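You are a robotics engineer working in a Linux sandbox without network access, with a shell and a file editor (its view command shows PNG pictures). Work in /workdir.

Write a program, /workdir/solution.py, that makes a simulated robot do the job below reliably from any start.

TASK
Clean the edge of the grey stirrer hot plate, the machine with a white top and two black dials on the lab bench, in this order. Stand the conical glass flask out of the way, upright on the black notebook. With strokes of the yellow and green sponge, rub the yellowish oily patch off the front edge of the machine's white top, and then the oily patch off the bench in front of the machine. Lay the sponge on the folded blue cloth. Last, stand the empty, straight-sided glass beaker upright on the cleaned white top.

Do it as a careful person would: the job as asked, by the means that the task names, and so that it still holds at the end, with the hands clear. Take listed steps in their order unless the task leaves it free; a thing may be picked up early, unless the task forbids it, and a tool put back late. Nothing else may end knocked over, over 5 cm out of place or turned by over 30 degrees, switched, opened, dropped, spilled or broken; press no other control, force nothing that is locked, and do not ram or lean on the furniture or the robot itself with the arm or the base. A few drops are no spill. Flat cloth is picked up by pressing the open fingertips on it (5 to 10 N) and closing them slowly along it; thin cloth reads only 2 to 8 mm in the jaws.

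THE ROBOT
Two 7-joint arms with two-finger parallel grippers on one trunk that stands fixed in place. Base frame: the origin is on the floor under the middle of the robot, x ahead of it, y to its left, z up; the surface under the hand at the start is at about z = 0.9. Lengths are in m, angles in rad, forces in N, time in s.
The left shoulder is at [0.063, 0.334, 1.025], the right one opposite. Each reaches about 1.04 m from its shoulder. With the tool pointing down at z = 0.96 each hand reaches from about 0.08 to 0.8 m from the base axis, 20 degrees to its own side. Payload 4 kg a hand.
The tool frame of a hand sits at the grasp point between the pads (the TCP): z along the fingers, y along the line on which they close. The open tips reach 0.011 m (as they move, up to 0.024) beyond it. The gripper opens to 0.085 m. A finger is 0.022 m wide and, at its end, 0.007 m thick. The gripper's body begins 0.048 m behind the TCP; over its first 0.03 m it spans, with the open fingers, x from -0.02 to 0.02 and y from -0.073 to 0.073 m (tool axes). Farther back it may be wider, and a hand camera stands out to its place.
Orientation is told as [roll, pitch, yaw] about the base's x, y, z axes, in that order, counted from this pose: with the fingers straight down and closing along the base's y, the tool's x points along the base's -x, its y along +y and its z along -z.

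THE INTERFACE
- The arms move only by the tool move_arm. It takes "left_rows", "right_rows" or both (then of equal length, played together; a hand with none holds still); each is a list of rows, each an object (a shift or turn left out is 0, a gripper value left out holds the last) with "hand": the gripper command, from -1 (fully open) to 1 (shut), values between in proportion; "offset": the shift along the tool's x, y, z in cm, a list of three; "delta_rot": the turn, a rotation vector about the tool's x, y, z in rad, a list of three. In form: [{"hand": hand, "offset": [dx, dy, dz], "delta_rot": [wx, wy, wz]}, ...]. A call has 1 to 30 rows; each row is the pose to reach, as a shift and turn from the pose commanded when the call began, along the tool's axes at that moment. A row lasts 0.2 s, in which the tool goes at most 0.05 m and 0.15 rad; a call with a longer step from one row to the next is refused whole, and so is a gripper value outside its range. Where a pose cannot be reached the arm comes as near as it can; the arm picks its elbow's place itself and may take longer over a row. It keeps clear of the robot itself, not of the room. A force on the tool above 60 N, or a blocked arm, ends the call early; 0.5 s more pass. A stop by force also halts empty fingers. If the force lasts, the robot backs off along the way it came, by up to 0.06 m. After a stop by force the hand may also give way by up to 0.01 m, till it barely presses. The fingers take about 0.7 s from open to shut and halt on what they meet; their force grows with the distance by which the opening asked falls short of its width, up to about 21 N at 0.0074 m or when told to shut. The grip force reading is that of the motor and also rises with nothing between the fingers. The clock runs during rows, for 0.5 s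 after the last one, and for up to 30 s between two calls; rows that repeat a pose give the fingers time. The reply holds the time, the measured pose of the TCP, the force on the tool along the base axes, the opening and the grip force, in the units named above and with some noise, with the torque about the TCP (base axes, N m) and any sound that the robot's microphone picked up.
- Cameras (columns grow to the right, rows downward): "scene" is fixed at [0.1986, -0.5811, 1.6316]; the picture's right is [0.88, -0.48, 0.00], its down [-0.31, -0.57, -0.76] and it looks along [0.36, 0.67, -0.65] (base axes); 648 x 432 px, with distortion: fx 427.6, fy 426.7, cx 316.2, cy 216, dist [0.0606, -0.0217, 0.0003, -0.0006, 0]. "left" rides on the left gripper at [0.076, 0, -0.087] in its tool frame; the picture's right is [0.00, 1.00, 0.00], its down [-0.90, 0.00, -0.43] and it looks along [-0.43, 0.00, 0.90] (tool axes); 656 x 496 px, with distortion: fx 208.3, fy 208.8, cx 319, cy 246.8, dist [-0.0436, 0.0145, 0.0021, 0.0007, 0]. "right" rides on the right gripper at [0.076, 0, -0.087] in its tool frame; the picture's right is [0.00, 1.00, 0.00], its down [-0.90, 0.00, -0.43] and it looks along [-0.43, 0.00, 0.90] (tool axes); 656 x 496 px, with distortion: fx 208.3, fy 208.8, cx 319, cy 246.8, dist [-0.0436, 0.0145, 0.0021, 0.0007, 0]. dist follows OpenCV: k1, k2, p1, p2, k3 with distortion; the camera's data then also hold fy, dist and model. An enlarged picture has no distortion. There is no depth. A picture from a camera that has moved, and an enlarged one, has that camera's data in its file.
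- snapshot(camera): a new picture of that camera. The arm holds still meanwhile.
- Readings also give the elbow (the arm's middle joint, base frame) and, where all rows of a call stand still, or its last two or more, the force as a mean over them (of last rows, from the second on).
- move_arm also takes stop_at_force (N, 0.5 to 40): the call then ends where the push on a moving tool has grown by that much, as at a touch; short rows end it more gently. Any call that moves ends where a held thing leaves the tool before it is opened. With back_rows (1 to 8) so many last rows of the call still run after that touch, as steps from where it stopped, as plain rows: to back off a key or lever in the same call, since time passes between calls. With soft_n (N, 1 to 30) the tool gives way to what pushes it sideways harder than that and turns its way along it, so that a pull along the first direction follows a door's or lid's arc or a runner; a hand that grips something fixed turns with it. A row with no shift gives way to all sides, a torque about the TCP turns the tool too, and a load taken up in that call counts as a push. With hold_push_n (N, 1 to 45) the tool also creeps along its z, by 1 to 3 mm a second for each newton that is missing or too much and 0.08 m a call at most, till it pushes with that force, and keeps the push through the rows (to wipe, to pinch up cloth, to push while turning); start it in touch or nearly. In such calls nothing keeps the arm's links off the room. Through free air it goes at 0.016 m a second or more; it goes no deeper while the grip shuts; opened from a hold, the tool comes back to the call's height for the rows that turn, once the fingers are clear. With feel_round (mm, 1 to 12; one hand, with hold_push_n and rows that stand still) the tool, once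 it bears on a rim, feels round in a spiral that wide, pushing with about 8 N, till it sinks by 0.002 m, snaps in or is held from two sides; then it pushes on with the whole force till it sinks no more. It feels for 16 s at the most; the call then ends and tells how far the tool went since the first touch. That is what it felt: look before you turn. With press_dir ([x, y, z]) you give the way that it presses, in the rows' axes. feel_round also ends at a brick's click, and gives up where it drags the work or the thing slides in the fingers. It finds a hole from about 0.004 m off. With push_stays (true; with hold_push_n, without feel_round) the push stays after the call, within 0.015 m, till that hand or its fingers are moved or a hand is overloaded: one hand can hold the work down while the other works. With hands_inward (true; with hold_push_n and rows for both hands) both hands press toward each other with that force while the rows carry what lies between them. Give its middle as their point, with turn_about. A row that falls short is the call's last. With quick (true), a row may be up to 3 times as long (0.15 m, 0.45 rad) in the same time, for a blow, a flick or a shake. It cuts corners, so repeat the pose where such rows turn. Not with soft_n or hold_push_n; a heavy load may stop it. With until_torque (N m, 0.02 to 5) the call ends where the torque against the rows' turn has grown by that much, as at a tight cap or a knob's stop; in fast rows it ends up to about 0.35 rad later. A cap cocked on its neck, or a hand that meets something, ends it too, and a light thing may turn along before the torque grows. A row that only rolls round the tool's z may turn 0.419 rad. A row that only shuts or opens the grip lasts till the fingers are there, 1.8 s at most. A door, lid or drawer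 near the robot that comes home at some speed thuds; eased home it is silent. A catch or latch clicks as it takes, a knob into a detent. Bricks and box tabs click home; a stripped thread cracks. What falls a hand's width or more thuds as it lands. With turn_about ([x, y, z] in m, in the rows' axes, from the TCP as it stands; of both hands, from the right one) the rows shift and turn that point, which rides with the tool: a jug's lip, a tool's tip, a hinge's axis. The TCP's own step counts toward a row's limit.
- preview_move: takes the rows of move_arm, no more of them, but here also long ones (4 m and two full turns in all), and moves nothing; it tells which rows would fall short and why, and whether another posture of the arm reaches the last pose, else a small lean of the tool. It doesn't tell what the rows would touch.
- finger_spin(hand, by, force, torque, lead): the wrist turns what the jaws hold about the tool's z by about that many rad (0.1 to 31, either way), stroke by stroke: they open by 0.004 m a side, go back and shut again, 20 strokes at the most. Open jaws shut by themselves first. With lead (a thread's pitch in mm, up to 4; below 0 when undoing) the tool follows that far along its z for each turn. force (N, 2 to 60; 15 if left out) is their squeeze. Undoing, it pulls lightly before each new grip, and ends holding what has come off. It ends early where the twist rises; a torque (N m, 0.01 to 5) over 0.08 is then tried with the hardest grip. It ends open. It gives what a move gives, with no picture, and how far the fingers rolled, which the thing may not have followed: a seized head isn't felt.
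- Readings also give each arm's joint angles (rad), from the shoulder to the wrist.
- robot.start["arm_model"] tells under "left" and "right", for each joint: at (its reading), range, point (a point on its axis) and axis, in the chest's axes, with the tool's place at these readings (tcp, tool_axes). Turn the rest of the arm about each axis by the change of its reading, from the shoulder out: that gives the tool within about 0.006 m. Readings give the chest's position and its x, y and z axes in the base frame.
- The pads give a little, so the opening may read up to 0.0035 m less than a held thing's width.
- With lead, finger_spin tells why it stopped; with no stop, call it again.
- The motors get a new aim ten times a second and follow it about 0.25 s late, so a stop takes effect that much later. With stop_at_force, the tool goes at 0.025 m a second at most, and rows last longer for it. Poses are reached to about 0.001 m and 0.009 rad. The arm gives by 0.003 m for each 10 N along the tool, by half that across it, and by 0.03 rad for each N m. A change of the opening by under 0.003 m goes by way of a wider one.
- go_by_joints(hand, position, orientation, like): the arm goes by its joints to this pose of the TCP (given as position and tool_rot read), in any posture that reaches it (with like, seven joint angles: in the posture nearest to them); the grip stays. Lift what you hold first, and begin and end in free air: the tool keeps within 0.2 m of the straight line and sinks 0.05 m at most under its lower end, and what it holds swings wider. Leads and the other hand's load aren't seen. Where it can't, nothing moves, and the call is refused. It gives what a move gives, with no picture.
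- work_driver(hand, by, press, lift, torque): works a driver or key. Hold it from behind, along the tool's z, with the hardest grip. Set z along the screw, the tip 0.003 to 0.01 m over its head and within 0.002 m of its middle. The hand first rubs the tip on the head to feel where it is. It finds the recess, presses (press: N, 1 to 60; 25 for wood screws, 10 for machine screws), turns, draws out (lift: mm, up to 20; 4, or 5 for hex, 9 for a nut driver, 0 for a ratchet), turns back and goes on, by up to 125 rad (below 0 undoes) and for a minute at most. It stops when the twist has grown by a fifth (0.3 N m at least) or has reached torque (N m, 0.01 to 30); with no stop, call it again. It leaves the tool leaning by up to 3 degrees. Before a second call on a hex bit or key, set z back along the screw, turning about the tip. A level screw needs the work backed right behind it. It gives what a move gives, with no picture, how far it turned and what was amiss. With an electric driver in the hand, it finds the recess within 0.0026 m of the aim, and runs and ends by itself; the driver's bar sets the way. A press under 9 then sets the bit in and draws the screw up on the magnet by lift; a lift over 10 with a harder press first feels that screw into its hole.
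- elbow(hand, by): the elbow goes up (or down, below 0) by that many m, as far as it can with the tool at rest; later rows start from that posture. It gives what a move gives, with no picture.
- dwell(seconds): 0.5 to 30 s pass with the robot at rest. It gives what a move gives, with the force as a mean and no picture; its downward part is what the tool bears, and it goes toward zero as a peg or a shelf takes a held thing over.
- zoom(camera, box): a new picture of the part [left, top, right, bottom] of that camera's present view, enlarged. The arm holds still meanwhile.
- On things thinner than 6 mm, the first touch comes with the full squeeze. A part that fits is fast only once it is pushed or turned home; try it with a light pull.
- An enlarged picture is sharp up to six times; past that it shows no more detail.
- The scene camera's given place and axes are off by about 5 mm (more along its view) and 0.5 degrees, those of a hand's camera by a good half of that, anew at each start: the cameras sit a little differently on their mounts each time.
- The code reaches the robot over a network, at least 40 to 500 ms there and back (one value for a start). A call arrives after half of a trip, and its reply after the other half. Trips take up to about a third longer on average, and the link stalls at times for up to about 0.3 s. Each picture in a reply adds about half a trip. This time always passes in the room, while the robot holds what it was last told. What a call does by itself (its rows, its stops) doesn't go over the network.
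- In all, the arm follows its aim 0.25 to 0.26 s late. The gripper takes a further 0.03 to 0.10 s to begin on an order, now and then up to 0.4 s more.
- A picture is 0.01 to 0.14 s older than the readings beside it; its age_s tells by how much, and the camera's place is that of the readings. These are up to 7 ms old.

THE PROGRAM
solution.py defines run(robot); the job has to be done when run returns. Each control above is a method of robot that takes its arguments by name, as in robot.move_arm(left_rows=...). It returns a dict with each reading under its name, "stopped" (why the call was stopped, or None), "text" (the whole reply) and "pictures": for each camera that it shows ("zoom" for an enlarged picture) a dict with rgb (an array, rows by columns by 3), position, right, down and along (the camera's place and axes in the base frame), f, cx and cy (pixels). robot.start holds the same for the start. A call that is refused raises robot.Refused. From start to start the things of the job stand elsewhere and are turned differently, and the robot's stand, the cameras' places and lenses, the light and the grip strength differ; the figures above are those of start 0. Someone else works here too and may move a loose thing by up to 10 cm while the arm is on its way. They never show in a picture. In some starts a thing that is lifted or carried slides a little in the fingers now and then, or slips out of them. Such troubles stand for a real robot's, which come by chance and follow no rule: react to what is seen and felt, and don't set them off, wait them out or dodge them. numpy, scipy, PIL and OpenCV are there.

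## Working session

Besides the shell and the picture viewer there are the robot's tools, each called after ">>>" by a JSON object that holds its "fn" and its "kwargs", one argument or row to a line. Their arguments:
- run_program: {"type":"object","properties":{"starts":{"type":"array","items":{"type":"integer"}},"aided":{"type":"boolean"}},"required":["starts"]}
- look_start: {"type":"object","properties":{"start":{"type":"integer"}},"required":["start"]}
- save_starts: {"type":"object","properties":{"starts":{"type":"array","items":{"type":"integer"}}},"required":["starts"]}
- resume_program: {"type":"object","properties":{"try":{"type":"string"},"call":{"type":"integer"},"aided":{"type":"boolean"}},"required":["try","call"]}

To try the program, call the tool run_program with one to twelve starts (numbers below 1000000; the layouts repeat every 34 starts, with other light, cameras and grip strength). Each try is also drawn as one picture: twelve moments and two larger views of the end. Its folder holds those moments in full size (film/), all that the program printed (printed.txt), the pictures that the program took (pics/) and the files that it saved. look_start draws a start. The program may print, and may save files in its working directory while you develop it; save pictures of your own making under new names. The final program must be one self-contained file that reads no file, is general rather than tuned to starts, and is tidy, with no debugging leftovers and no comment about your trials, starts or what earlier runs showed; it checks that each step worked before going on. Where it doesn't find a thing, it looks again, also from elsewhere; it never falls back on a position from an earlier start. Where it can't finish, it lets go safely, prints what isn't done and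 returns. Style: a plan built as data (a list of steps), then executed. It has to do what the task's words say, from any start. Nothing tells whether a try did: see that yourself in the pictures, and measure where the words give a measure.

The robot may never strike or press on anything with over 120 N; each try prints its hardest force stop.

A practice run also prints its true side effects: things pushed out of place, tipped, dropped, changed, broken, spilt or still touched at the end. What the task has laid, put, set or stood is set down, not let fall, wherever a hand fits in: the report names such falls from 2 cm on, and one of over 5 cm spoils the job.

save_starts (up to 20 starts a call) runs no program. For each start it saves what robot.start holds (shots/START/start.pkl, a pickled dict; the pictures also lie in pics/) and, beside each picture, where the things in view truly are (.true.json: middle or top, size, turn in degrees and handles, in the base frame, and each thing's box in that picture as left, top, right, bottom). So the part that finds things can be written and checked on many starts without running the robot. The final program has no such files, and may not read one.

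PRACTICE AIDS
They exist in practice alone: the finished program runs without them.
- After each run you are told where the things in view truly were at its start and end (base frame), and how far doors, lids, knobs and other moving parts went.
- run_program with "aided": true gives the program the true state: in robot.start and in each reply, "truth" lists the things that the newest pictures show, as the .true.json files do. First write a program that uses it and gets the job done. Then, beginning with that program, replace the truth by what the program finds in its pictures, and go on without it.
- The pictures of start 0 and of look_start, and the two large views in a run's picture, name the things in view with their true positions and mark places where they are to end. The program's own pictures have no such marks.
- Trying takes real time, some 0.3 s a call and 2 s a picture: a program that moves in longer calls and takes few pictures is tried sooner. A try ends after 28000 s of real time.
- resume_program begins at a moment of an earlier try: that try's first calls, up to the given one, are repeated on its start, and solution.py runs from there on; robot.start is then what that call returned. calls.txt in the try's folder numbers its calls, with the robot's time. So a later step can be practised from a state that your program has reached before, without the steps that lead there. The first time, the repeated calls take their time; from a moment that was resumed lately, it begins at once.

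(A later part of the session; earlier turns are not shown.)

```bash
cd /workdir; sed -n 860,1400p dev/src.py
```

```text
        arm.go(backed(arm.pose, HOVER), pace=0.015)

    def put_back(self, arm):
        """Frees a hand: what it still holds is set down where it was taken."""
        load = arm.load
        if load is SPONGE:
            held = self.link.readings[arm.side + "_grasp_force"] > 2
        else:
            held = load is not None and arm.opening > load.grip_width - 0.008
        if held:
            above = at_height(arm.source, arm.source[2] + 0.06)
            if distance(arm.pose, above) > 0.01 or arm.pose[2] > above[2]:
                self.travel(arm, above, pace=0.015)
            self.touch_down(arm, arm.source[2])
            self.release(arm)
        elif load or arm.opening < OPEN - 0.005:
            arm.load = None
            arm.grip(OPEN)
            arm.go(backed(arm.pose, 0.05), pace=0.015)

    # ---- glassware

    def glass_grasp(self, arm, glass):
        """A grasp with room around the hand and the pads clear of the spout."""
        xy, z, spout = self.places[glass]
        options = []
        for lean, turn in product(glass.leans, np.arange(-1.6, 1.61, 0.1)):
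            grasp = pose_at(xy, z + glass.grip_height, arm.bearing(xy) + turn, lean)
            if not glass.spout or abs(wrap(grasp[3] - spout, np.pi)) < 0.9:
                options.append((0.004 * abs(turn) + 0.03 * (lean - glass.leans[0]),
                                [backed(grasp, HOVER), grasp, at_height(grasp, grasp[2] + CARRY_GAP)]))
        choice = self.choose(arm, options, self.obstacles(glass))
        if choice is None:
            raise Setback(f"there is no room to grip the {glass.name}")
        return choice[1]

    def line_up(self, arm, glass):
        """Brings the open hand over a glass till a close look confirms its place; gives the grasp."""
        for _ in range(6):
            grasp = self.glass_grasp(arm, glass)
            self.travel(arm, backed(grasp, HOVER))
            view = arm.look()
            place = self.examine(arm, view, glass, self.places[glass])
            if not place:
                self.locate(glass, arm)
                continue
            self.places[glass] = place._replace(xy=place.xy - camera_skew(view, arm.pose))
            on_spout = glass.spout and abs(wrap(grasp[3] - place.yaw, np.pi)) > 1.0
            if distance(self.places[glass].xy, grasp) < 0.006 and not on_spout:
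                return pose_at(self.places[glass].xy, *grasp[2:])
        raise Setback(f"the hand did not get in line with the {glass.name}")

    def take_glass(self, glass):
        arm = self.arms[glass.hand]
        grasp = self.line_up(arm, glass)
        arm.go(backed(grasp, 0.055), pace=0.008)
        if arm.feel(grasp) or rim_sag(arm.look(), glass, arm.pose) is None:
            arm.go(backed(grasp, HOVER), pace=0.015)
            raise Setback(f"the fingers did not get round the {glass.name}")
        arm.load, arm.source = glass, grasp
        arm.grip(glass.grip_width - 0.012)
        if abs(arm.opening - glass.grip_width) > 0.007:
            raise Setback(f"the fingers did not close on the {glass.name}")
        arm.first_sag = rim_sag(arm.look(), glass, arm.pose) or 0.0

    def held_sag(self, arm):
        """How far the held glass has slid down in the fingers."""
        glass = arm.load
        if arm.opening < glass.grip_width - 0.008:
            raise Setback(f"the {glass.name} slipped out of the fingers")
        sag = rim_sag(arm.look(), glass, arm.pose)
        return 0.0 if sag is None else max(sag - arm.first_sag, 0.0)

    def lift_glass(self, arm, foot):
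        """Raises the held glass till its foot is at a height, watching the hold on the way."""
        start = arm.pose
        for pose in in_steps([start, at_height(start, foot + arm.load.grip_height)], 0.065):
            arm.go(pose, pace=0.008)
            if self.held_sag(arm) > 0.016:
                raise Setback(f"the {arm.load.name} slid down in the fingers")

    def glass_stand(self, arm, slab):
        """The pose in which the held glass stands on the middle of a slab."""
        glass, xy = arm.load, self.places[slab].xy
        options = []
        for turn in np.arange(-1.2, 1.21, 0.1):
            stand = pose_at(xy, slab.top + glass.grip_height, arm.bearing(xy) + turn, arm.source[4])
            options.append((0.004 * abs(turn), [stand, backed(stand, HOVER)]))
        choice = self.choose(arm, options, self.obstacles(glass))
        if choice is None:
            raise Setback(f"there is no room over the {slab.name}")
        return choice[0]

    def stand_glass(self, glass, slab):
        """Stands a glass upright on the middle of a slab, and sees that it stands there."""
        arm = self.arms[glass.hand]
        if arm.load is not glass:
            self.take_glass(glass)
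        self.lift_glass(arm, max(self.places[glass].z, slab.top) + CARRY_GAP)
        cruise = arm.pose[2]
        for _ in range(4):
            stand = self.glass_stand(arm, slab)
            self.travel(arm, at_height(stand, cruise))
            if not self.still_there(slab, arm):
                continue
            low = stand[2] + self.held_sag(arm) + CARRY_GAP
            if low > cruise - 0.01:
                break
            arm.go(at_height(stand, low), pace=0.015)
            if self.still_there(slab, arm):
                break
        else:
            raise Setback(f"the {slab.name} did not stay in one place")
        if not self.touch_down(arm, stand[2]):
            arm.go(at_height(stand, cruise), pace=0.015)
            raise Setback(f"the {slab.name} was not felt under the {glass.name}")
        self.places[glass] = self.places[glass]._replace(xy=stand[:2], z=slab.top)
        self.release(arm)
        seen = self.examine(arm, arm.look(), glass, self.places[glass])
        self.places[glass] = seen or self.locate(glass, arm)
        if not self.rests_on(glass, slab):
            raise Setback(f"the {glass.name} does not stand on the {slab.name}")

    # ---- the sponge

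    def sponge_grasp(self, arm, place):
        """A grasp across the sponge's middle, as square to it as there is room for, or None."""
        bearing, options = arm.bearing(place.xy), []
        for end, skew in product((0, np.pi), np.arange(-0.4, 0.41, 0.1)):
            turn = wrap(place.yaw + end + skew - bearing)
            grasp = pose_at(place.xy, place.z + SPONGE.grip_height, bearing + turn, SPONGE.lean)
            options.append((0.002 * abs(turn + 0.3) + 0.07 * skew ** 2, [backed(grasp, 0.11), grasp]))
        choice = self.choose(arm, options, self.obstacles(*([WHITE_TOP] if place.z == WHITE_TOP.top else [])))
        return choice and choice[1]

    def draw_sponge_clear(self, arm):
        """Slides the sponge into the open under the shut fingertips."""
        place, options = self.places[SPONGE], []
        for length, way in product((0.03, 0.05), np.arange(0, 6.2, np.pi / 6)):
            end = place._replace(xy=place.xy + length * unit(way))
            if self.surface_height(end.xy) == place.z and self.sponge_grasp(arm, end) is not None:
                room = clearance([self.sponge_grasp(arm, end)], self.obstacles())
                for turn in np.arange(-1.5, 1.51, 0.25):
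                    press = pose_at(place.xy, place.z + SPONGE.height + 0.016, arm.bearing(place.xy) + turn, 0.3)
                    options.append((0.002 * abs(turn) + 0.1 * length + ROOM - min(room, ROOM),
                                    [backed(press, HOVER), press, pose_at(end.xy, *press[2:])]))
        choice = self.choose(arm, options, self.obstacles(), opening=0.0)
        if choice is None:
            raise Setback("there is no room to get at the sponge")
        above, press, end = choice
        self.travel(arm, above)
        arm.grip(0.0)
        arm.feel(at_height(press, press[2] - 0.012), force=6.0)
        arm.go(at_height(end, arm.pose[2] - 0.003), pace=0.005)
        arm.go(backed(end, 0.11), pace=0.02)
        arm.grip(OPEN)

    def take_sponge(self):
        """Pinches the sponge across its middle, unless the hand holds it already."""
        arm = self.arms[SPONGE.hand]
        if arm.load is SPONGE:
            return
        self.places[SPONGE] = self.spot_sponge(arm.look()) or self.locate(SPONGE, arm)
        for _ in range(6):
            before = self.places[SPONGE]
            grasp = self.sponge_grasp(arm, before)
            if grasp is None:
                self.draw_sponge_clear(arm)
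            else:
                self.travel(arm, backed(grasp, 0.11))
            view = arm.look()
            place = self.spot_sponge(view)
            if not place:
                self.locate(SPONGE, arm)
                continue
            place = self.places[SPONGE] = place._replace(xy=place.xy - camera_skew(view, arm.pose))
            same = distance(place.xy, before.xy) < 0.006 and abs(wrap(place.yaw - before.yaw, np.pi)) < 0.1
            if same and grasp is not None:
                break
        else:
            raise Setback("the hand did not get in line with the sponge")
        grasp = pose_at(place.xy, *grasp[2:])
        arm.go(backed(grasp, 0.05), pace=0.015)
        if arm.feel(grasp) and arm.pose[2] > grasp[2] + 0.005:
            arm.go(backed(grasp, 0.11), pace=0.02)
            raise Setback("the fingers did not get round the sponge")
        arm.load, arm.source = SPONGE, grasp
        arm.grip(SPONGE.grip_width)
        arm.go(at_height(grasp, grasp[2] + 0.07), pace=0.012)
        self.look_with_sponge(arm)

    @staticmethod
    def look_with_sponge(arm):
        view = arm.look()
        if not sponge_sits_well(view, arm.pose):
            raise Setback("the sponge does not sit well in the fingers")
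        return view

    def lay_sponge(self):
        """Lays the sponge on the middle of the cloth, and sees that it lies there."""
        arm = self.arms[SPONGE.hand]
        self.take_sponge()
        for _ in range(4):
            front, over = self.way_to_cloth(arm)
            self.travel(arm, front)
            self.look_with_sponge(arm)
            if self.still_there(CLOTH, arm):
                break
        else:
            raise Setback("the cloth did not stay in one place")
        arm.go(over, pace=0.02)
        if not self.touch_down(arm, CLOTH.top + SPONGE.hang):
            arm.go(front, pace=0.02)
            raise Setback("the cloth was not felt under the sponge")
        self.release(arm)
        arm.go(front)
        self.still_there(CLOTH, arm)
        self.places[SPONGE] = self.spot_sponge(arm.look()) or self.locate(SPONGE, arm)
        if not self.rests_on(SPONGE, CLOTH):
            raise Setback("the sponge does not lie on the cloth")

    def way_to_cloth(self, arm):
        """Poses in front of the cloth and just over it: coming in low keeps the wrist off the shelf."""
        xy, options = self.places[CLOTH].xy, []
        for turn, short in product(np.arange(-0.9, 0.91, 0.1), (0, 0.012, 0.025)):
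            heading = arm.bearing(xy) + turn
            over = pose_at(xy - short * unit(heading), CLOTH.top + SPONGE.hang + 0.02, heading, SPONGE.lean)
            front = pose_at(xy - 0.19 * unit(heading), over[2] + 0.14, heading, SPONGE.lean)
            options.append((0.004 * abs(turn) + 0.5 * short, [front, over]))
        choice = self.choose(arm, options, self.obstacles())
        if choice is None:
            raise Setback("there is no room over the cloth")
        return choice

    # ---- the oil

    def oil_field(self, surface):
        """The grid, its height and the cells in which oil is sought on a surface."""
        top = self.places[WHITE_TOP]
        if surface == "white top":
            grid = Grid(top.xy, 0.12, 0.001)
            return grid, top.z, self.margin(grid.xy, WHITE_TOP) > -0.004
        middle = top.xy - (DIALS_SHIFT + 0.09) * unit(top.yaw)
        grid = Grid(middle, 0.15, 0.001)
        return grid, BENCH, outside(grid.xy, middle, (0.07, MACHINE_HALF[1] + 0.02), top.yaw) < 0

    def front_strip(self, grid):
        """The cells along the white top's front edge."""
        xy, _, yaw = self.places[WHITE_TOP]
        half = WHITE_TOP.size[0] / 2
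        return outside(grid.xy, xy - (half - 0.04) * unit(yaw), (0.028, half - 0.04), yaw) < 0

    def look_for_oil(self, arm, surface):
        """The cells with oil on a surface, from the first viewpoint that shows its patch."""
        grid, z, region = self.oil_field(surface)
        known = self.patches[surface]
        if known.any():
            region = region & (grid.grown(known, 0.04) > 0)
        middle = grid.xy[region].mean(0)
        for turn in (0, 0.5, -0.5):
            heading = arm.bearing(middle) + turn
            viewpoint = pose_at(middle - 0.18 * unit(heading), z + 0.11, heading, SPONGE.lean)
            options = [(0.05 * rise, [at_height(viewpoint, viewpoint[2] + rise)]) for rise in (0, 0.05, 0.1, 0.15)]
            choice = self.choose(arm, options, self.obstacles(), load=SPONGE)
            if choice is None:
                continue
            self.travel(arm, choice[0])
            view = arm.zoom(self.look_with_sponge(arm), middle, (z,), 0.11)
            oil, examined = find_oil(view, grid, z, region & ~self.behind_glass(view, grid, z))
            if oil.any():
                return oil if known.any() else oil & (grid.grown(blobs(oil)[0], 0.04) > 0)
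            if known.any() and examined[known].mean() > 0.95:
                return oil
        raise Setback(f"the patch on the {surface} was not seen")

    def behind_glass(self, view, grid, z):
        hidden = np.zeros(grid.xy.shape[:2], bool)
        for glass in GLASSES:
            if self.arms[glass.hand].load is not glass:
                xy, foot, _ = self.places[glass]
                for level in np.linspace(foot, foot + glass.circles[0][0], 10):
                    if z <= level < view.eye[2] - 0.02:
                        scale = (view.eye[2] - z) / (view.eye[2] - level)
                        shadow = view.eye[:2] + scale * (xy - view.eye[:2])
                        hidden |= distance(grid.xy, shadow) < scale * glass.profile[0][1] + 0.005
        return hidden

    def free_lanes(self, arm, spots, z, heading, room):
        """Yields the ends of lanes across a heading that have room around them, and for each spot
        how much of the sponge's width passes over it there (0 to 1)."""
        middle, frame = spots.mean(0), np.array([unit(heading), unit(heading + np.pi / 2)])
        along, across = ((spots - middle) @ frame.T).T
        lattice = Grid((0, 0), distance(spots, middle).max() + SWEEP[1], 0.003).xy
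        pose, shifts = pose_at(middle, z + SPONGE.grip_height, heading, SPONGE.lean), lattice @ frame
        if z == WHITE_TOP.top:
            free = clearance([pose], self.obstacles(WHITE_TOP), load=SPONGE, shifts=shifts) > room
            free &= self.margin(middle + shifts, WHITE_TOP) > 0.022
        else:
            free = clearance([pose], self.obstacles(), load=SPONGE, shifts=shifts) > room
        for row, clear in zip(lattice, free):
            under = np.clip((SWEEP[0] - np.abs(along - row[0, 0])) / 0.015, 0, 1)
            useful = (np.abs(row[:, 1:] - across[under > 0]) < SWEEP[1]).any(1)
            for stretch in blobs([clear & useful])[:1]:
                first, last = row[stretch[0]][[0, -1]]
                swept = np.minimum(across + SWEEP[1], last[1]) - np.maximum(across - SWEEP[1], first[1])
                ends = [pose_at(middle + end @ frame, *pose[2:]) for end in (first, last)]
                if last[1] - first[1] > 0.03 and all(map(arm.reaches, ends)):
                    yield ends, under * np.maximum(swept, 0) / (2 * SWEEP[1])

    def plan_lanes(self, arm, spots, z):
        """A few lanes in which the sponge passes over all the spots, as roomy as can be, or None."""
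        spots = spots[::len(spots) // 400 + 1]
        bearing = arm.bearing(spots.mean(0))
        for room in (ROOM, 0.018, 0.012, 0.007):
            options = [(1 - 0.05 * abs(turn), ends, share) for turn in np.arange(-1.2, 1.21, 0.2)
                       for ends, share in self.free_lanes(arm, spots, z, bearing + turn, room)]
            lanes, lacking = [], np.full(len(spots), 0.9)
            while options and len(lanes) < 4:
                _, ends, share = max(options, key=lambda lane: lane[0] * lacking @ np.minimum(lane[2], lacking))
                lanes.append(ends)
                lacking = np.maximum(lacking - share, 0)
                if lacking.max() < 0.35:
                    return lanes
        return None

    def rub(self, arm, spots, z):
        """One round of strokes to and fro over some spots, at a steady push."""
        lanes = self.plan_lanes(arm, spots, z)
        if lanes is None and z == BENCH and self.arms[BEAKER.hand].load is None:
            self.hold_beaker_aside(spots.mean(0))
            lanes = self.plan_lanes(arm, spots, z)
        if lanes is None:
            raise Setback("there is no room for the strokes")
        for ends in lanes:
            above = at_height(np.mean(ends, 0), z + SPONGE.hang + 0.02)
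            self.travel(arm, above)
            touched = self.touch_down(arm, z + SPONGE.hang)
            for _ in range(STROKES // 2 if touched else 0):
                arm.go(*(at_height(end, arm.pose[2]) for end in (*ends, above)), pace=0.01,
                       hold_push_n=RUB_FORCE, press_dir=(-UP @ axes(above)).tolist())
            arm.go(above, pace=0.012)
            if not touched:
                raise Setback("the sponge did not meet the surface")

    def hold_beaker_aside(self, patch):
        """Picks the beaker up early, as it stands where the sponge has to go."""
        arm = self.arms[BEAKER.hand]
        self.rest(SPONGE.hand)
        self.take_glass(BEAKER)
        self.lift_glass(arm, WHITE_TOP.top + CARRY_GAP)
        self.travel(arm, pose_at(patch + (0, 0.22), arm.pose[2], -0.8, arm.source[4]))

    def rub_off(self, surface):
        """Rubs till no oil shows, then over the whole patch again for the film that hardly shows."""
        arm = self.arms[SPONGE.hand]
        self.take_sponge()
        grid, z, region = self.oil_field(surface)
        patch = self.patches.setdefault(surface, region & self.front_strip(grid))
        polished = False
        for _ in range(8):
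            oil = self.look_for_oil(arm, surface)
            if polished and not oil.any():
                return
            patch |= oil
            if z == BENCH:
                self.watch_beaker()
            polished = not oil.any()
            self.rub(arm, grid.xy[patch], z)
        raise Setback(f"oil still shows on the {surface}")

    def watch_beaker(self):
        """Checks where the beaker stands, since the strokes on the bench pass close to it."""
        arm = self.arms[BEAKER.hand]
        if arm.load is None:
            seen = self.examine(arm, arm.look(), BEAKER, self.places[BEAKER])
            self.places[BEAKER] = seen or self.locate(BEAKER, arm)

    # ---- the last look

    def review(self, *pairs):
        """With the hands clear, looks again at (thing, slab) pairs; what has left its slab goes back."""
        for side in self.arms:
            if self.arms[side].load is None:
                self.rest(side)
        views = self.look()
        for thing, slab in pairs:
            for each in (slab, thing):
                self.places[each] = self.spot(each, views) or self.places[each]
            if not self.rests_on(thing, slab):
                if thing is SPONGE:
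                    self.lay_sponge()
                else:
                    self.stand_glass(thing, slab)
                raise Setback(f"the {thing.name} had to be put back on the {slab.name}")


Step = namedtuple("Step", "aim action arguments")

PLAN = [
    Step("find the things on the bench", Job.survey, ()),
    Step("stand the flask on the notebook", Job.stand_glass, (FLASK, NOTEBOOK)),
    Step("take the sponge", Job.take_sponge, ()),
    Step("rub the oil off the white top", Job.rub_off, ("white top",)),
    Step("rub the oil off the bench", Job.rub_off, ("bench",)),
    Step("lay the sponge on the cloth", Job.lay_sponge, ()),
    Step("see that the flask and the sponge stay put", Job.review, ((FLASK, NOTEBOOK), (SPONGE, CLOTH))),
    Step("stand the beaker on the white top", Job.stand_glass, (BEAKER, WHITE_TOP)),
    Step("see that all stays put with the hands clear", Job.review,
         ((FLASK, NOTEBOOK), (SPONGE, CLOTH), (BEAKER, WHITE_TOP))),
]


def attempt(aim, action, *arguments):
    """Does one action; False, with the reason printed, if it did not work."""
    try:
        action(*arguments)
    except Setback as setback:
        print(f"Could not {aim}: {setback}.")
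        return False
    return True


def carry_out(job, step):
    """Does a step; after a setback the hands are freed and it is begun again."""
    for _ in range(ATTEMPTS):
        if attempt(step.aim, step.action, job, *step.arguments):
            return True
        for side, arm in job.arms.items():
            attempt(f"free the {side} hand", job.put_back, arm)
    return False


def run(robot):
    job = Job(robot)
    for index, step in enumerate(PLAN):
        if not carry_out(job, step):
            for side in job.arms:
                attempt(f"take the {side} hand clear", job.rest, side)
            print("Not done: " + "; ".join(left.aim for left in PLAN[index:]) + ".")
            return
    print("All steps are done.")
```

```bash
cd /workdir; cp dev/src_018.py solution.py; cat dev/wrap.py; cat dev/s2.py; cat dev/l1.py; cat dev/geo.py; cat dev/sm.py; cat dev/v.py; cat dev/ed.py; df -h . | tail -1; nproc
```

```text
# ============================ development harness (not part of the final program)
import pickle as _pickle, sys as _sys, traceback as _tb
def _log(*a):
    with open("log.txt", "a") as f: f.write(" ".join(map(str, a)) + "\n")
def _fmt(v):
    if isinstance(v, Place): return "(%.4f %.4f z%.3f yaw%.0f)" % (*v.xy, v.z, np.degrees(v.yaw))
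    if isinstance(v, (Slab, Glass, Sponge)): return v.name
    if isinstance(v, np.ndarray): return str(np.round(v, 4).tolist()) if v.size < 8 else ("<%d cells>" % v.sum() if v.dtype == bool else "<%d>" % len(v))
    if isinstance(v, (list, tuple)): return "[" + ", ".join(_fmt(x) for x in v[:6]) + "]"
    if isinstance(v, float): return "%.4f" % v
    if isinstance(v, (str, bool, int, type(None), np.bool_)): return str(v)
    return "."
class _Proxy:
    def __init__(self, robot):
        self.r, self.start, self.Refused, self.n, self.truth = robot, robot.start, robot.Refused, 0, {}
        self.note("start", {}, robot.start)
    def note(self, name, kw, r):
        for x in r.get("truth") or []:
            o = self.truth.get(x["name"]); self.truth[x["name"]] = x
            if "centre" in x and x["name"] not in ("test tube", "cap") and (o is not None and np.linalg.norm(np.subtract(o["centre"], x["centre"])) > 0.0025):
                _log("      *", x["name"], x["centre"], x.get("tilt"), x.get("yaw"))
        stack = [f.name for f in _tb.extract_stack() if f.name in _NAMES]
        if name in ("move_arm", "go_by_joints"):
            h = kw.get("hand") or ("left" if "left_rows" in kw else "right")
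            extra = [l for l in r["text"].split("\n") if not l.startswith(("clock", "left_", "right_", "chest", "left joints", "right joints", "stopped in"))]
            _log(" ", self.n, r["clock"], h[0], stack[-1] if stack else "", len(kw.get(h + "_rows", [])) or "J", r[h + "_position"], r[h + "_tool_rot"], "F", r[h + "_ft_force"], "w", r[h + "_grip_width"], r[h + "_grasp_force"], "el", np.round(r[h + "_elbow"], 2).tolist(), "q", np.round(r[h + "_joint angles"], 1).tolist(), (r["stopped"] or "")[:75], extra or "")
        for c, p in (r.get("pictures") or {}).items():
            tag = stack[-1] if stack else "start"
            _pickle.dump((dict(p, rgb=cv2.imencode(".png", p["rgb"])[1]), dict(self.truth), {k: v for k, v in r.items() if k not in ("pictures", "truth")}), open(f"x_{self.n:03d}_{tag}_{kw.get('camera', c)}{'_zoom' if c == 'zoom' else ''}.pkl", "wb"))
    def __getattr__(self, name):
        def call(**kw):
            r = getattr(self.r, name)(**kw); self.n += 1; self.note(name, kw, r); return r
        return call
_NAMES = {k for k in vars(Job) if not k.startswith("_")} - {"travel", "route", "look", "other"}
_P = [None]
def _trace(name):
    f = globals()[name]
    def g(*a, **k):
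        _PEAKS.clear()
        out = f(*a, **k)
        if name == "find_sponge" and out is None and a[1] > 0.9: return out
        _log("    >", _P[0].n, name, " ".join(s for s in map(_fmt, a) if s != "."), "=>", _fmt(out), ("score %.2f" % (_PEAKS[0] if name == "measure_glass" else max(_PEAKS))) if _PEAKS else ""); return out
    globals()[name] = g
_PEAKS = []
_peak = Grid.peak
def _pk(self, s):
    o = _peak(self, s); _PEAKS.append(o[1]); return o
Grid.peak = _pk
for _n in "find_slab measure_glass rim_sag camera_skew find_sponge sponge_sits_well find_cylinder find_balance find_oil".split(): _trace(_n)
_attempt = attempt
def attempt(aim, *a):
    _log("STEP", aim); ok = _attempt(aim, *a)
    if not ok: _log("SETBACK")
    return ok
_choose = Job.choose
def _ch(arm, options, blocks, opening=OPEN, load=None, **k):
    c = _choose(arm, options, blocks, opening, load, **k)
    _log("    > choose", _sys._getframe(1).f_code.co_name, _fmt(c), c and "room %.4f" % clearance([c[0], *in_steps(c, 0.02)], blocks, opening, load)); return c
Job.choose = staticmethod(_ch)
_pl = Job.plan_lanes
def _plan(self, arm, spots, z):
    c = _pl(self, arm, spots, z)
    _pickle.dump((spots, z, {k.name: tuple(v) for k, v in self.places.items()}, [tuple(b) for b in self.fixtures]), open("lanes_%03d.pkl" % _P[0].n, "wb"))
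    _log("    > lanes", _fmt(c), c and "room %.4f" % clearance(sum(c, []), self.obstacles(*([WHITE_TOP] if z > 0.95 else [])), load=SPONGE)); return c
Job.plan_lanes = _plan
_run = run
def run(robot):
    _P[0] = _Proxy(robot)
    _run(_P[0])

def _topple(job, seed):
    """Test fixture: leaves the beaker on its side in front of the machine."""
    rng = np.random.default_rng(seed); arm = job.arms["left"]; top = job.places[WHITE_TOP].xy
    job.take_glass(BEAKER); job.lift_glass(arm, BENCH + 0.03)
    for _ in range(500):
        heading, lean = rng.uniform(-2.4, 1.9), rng.choice([-0.7, 1.2])
        xy = top + (rng.uniform(-0.285, -0.23), rng.uniform(-0.06, 0.2))
        mouth = heading + (0 if lean < 0 else np.pi)
        pose = pose_at(xy, 0.985, heading, lean)
        if arm.reaches(pose) and arm.reaches(backed(pose, 0.1)) and backed(pose, 0.41)[1] < 0.44 and clearance([at_height(pose, 0.965), backed(pose, 0.1), pose_at(xy + 0.03 * unit(mouth), *pose[2:])], job.obstacles(), load=BEAKER) > 0.012 and xy[0] - 0.03 * np.cos(mouth) > top[0] - 0.3: break
    _log("staged mouth", np.degrees(wrap(mouth)), xy)
    job.travel(arm, at_height(pose, 1.01)); arm.feel(at_height(pose, 0.955), 2.0, 0.0025)
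    arm.load = None; arm.grip(OPEN); arm.go(backed(arm.pose, 0.1), pace=0.01); job.rest("left")
    return mouth

def run(robot):
    r = _P[0] = _Proxy(robot)
    job = Job(r); job.survey(); job.rest("right"); arm = job.arms["left"]
    mouth = _topple(job, int(robot.start["pictures"]["left"]["rgb"].sum()))
    job.look(); xy = np.array(r.truth["lab beaker"]["centre"][:2]); print(r.truth["lab beaker"], np.degrees(wrap(mouth)))
    job.places[BEAKER] = Place(xy, BENCH, 0)
    job.arms["right"].zoom(job.arms["right"].look(), xy, (0.9, 0.97), 0.075)
    hovers = [backed(pose_at(xy + 0.02 * unit(h), 0.935, arm.bearing(xy) + wrap(h - arm.bearing(xy)), -0.3), 0.1) for h in (mouth, mouth + np.pi)]
    for pose in (*LOOKOUTS["left"], pose_at(xy - 0.05 * unit(arm.bearing(xy)), 1.08, arm.bearing(xy), 0.25), *hovers):
        if not arm.reaches(pose) or clearance([pose], job.obstacles()) < 0.01 or backed(pose, WRIST)[1] > 0.44: continue
        try:
            job.travel(arm, np.array(pose)); v = arm.look(); arm.zoom(v, xy, (0.9, 0.97), 0.075)
        except Setback as s: print(s)
from geo import *; import src as S, time
fs=sorted(glob.glob('../runs/017_start4/x_*left.pkl'))
for f in fs[1:]:
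    p,T,n=rec(f); v=S.View(p,'open'); t=time.time()
    G=list(S.lying_guesses([v],S.BEAKER,S.Place(np.array([0.34,0.2]),0.9,0)))
    print([(g.xy.round(3).tolist(),round(np.degrees(g.yaw))) for g in G],round(time.time()-t,1))
    z=rec(glob.glob('../runs/017_start4/x_%03d_*'%(int(f.split('/')[-1][2:5])+1))[0])[0]; t=time.time()
    S.measure_lying(S.View(z,'open',v.cast),S.BEAKER,S.Lying(np.array([0.308,0.29]),0.9,1.6))
    print('   ',[(round(s,2),g.xy.round(3).tolist(),round(np.degrees(g.yaw))) for s,g in S.DEBUG],round(time.time()-t,1))
import pickle,numpy as np,cv2,json
def load(s): return pickle.load(open(f'/workdir/shots/{s}/start.pkl','rb'))
def things(s):
    T={}
    for c in ['scene','left','right']:
        for t in json.load(open(f'/workdir/shots/{s}/pics/000_{c}.true.json'))['things']:
            T[t['name']]=t
    return T
def origin(s):
    T=things(s); p=T['stirrer plate stir dial']['pivot']
    return np.array([p[0]+0.146,p[1]+0.045,0])   # middle of the white top
def ray(p,uv):
    K=np.array([[p['f'],0,p['cx']],[0,p.get('fy',p['f']),p['cy']],[0,0,1]])
    n=cv2.undistortPoints(np.array(uv,float).reshape(-1,1,2),K,np.array(p.get('dist',np.zeros(5)),float)).reshape(-1,2)
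    d=n[:,:1]*np.array(p['right'])+n[:,1:]*np.array(p['down'])+np.array(p['along'])
    return d/np.linalg.norm(d,axis=1,keepdims=True)
def tri(os,ds):
    A=0;b=0
    for o,d in zip(os,ds):
        P=np.eye(3)-np.outer(d,d);A=A+P;b=b+P@o
    x=np.linalg.solve(A,b)
    return x,[round(float(np.linalg.norm(np.cross(x-o,d))),4) for o,d in zip(os,ds)]
def onz(p,uv,z):
    d=ray(p,uv);o=np.array(p['position']);return o+d*((z-o[2])/d[:,2:])
import glob
def rec(f):
    p,T,now=pickle.load(open(f,'rb'))
    p['rgb']=cv2.imdecode(p['rgb'],1)
    return p,T,now
def recs(run,tag):
    return sorted(glob.glob(f'/workdir/runs/{run}/x_[0-9][0-9][0-9]_{tag}.pkl'))
import sys,re,glob
for d in sorted(glob.glob(f'/workdir/runs/{sys.argv[1]}_start*'),key=lambda d:int(d.split('start')[1])):
    L=open(d+'/log.txt').read().split('\n')
    g=lambda k:[l.split('=> ')[1].strip() for l in L if k in l and '=>' in l]
    sc=lambda k:' '.join(x.split('score ')[1][2:]+('N' if x.startswith('None') else '') for x in g(k))
    sag=lambda k:' '.join(x if x=='None' else str(round(1000*float(x))) for x in g(k))
    print(d.split('_')[-1],'| fl',sc('measure_glass flask'),'sag',sag('rim_sag flask'),'| bk',sc('measure_glass beaker'),'sag',sag('rim_sag beaker'),'| top',sc('] white top'),'nb',sc('] notebook'),'cl',sc('] blue cloth'),'cyl',sc('find_cyl'),'bal',sc('find_bal'),'| oil',' '.join(re.search(r'\d+',x)[0] for x in g('find_oil')),'| room',min(float(l.split('room ')[1]) for l in L if 'room ' in l and '> ' in l))
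import sys
from geo import *; from mont import mont
fs=[f for a in sys.argv[2:] for f in sorted(glob.glob('/workdir/runs/'+a))]
ims=[cv2.resize(rec(f)[0]['rgb'][...,::-1],None,fx=1,fy=1) if f.endswith('pkl') else cv2.imread(f) for f in fs]
H=int(sys.argv[1])
ims=[cv2.resize(i,(int(i.shape[1]*H/i.shape[0]),H),interpolation=cv2.INTER_AREA) for i in ims]
mont(ims,'m1.png',cols=min(len(ims),max(1,1500//max(i.shape[1] for i in ims))),labels=[f.split('/')[3].split('_')[1]+' '+f.split('/')[-1][:22] for f in fs])
class Ed:
    def __init__(s,f='src.py'): s.f=f; s.t=open(f).read()
    def rep(s,a,b):
        assert s.t.count(a)==1,(s.t.count(a),a); s.t=s.t.replace(a,b)
    def between(s,a,b,new):
        assert s.t.count(a)==1,(s.t.count(a),a); i=s.t.index(a); j=s.t.index(b,i+1); s.t=s.t[:i]+new+s.t[j:]
    def save(s):
        open(s.f,'w').write(s.t); compile(s.t,s.f,'exec')
        open('../solution.py','w').write(open('src.py').read()+open('wrap.py').read())
/dev/vda        252G  4.5G   77G   6% /
2
```

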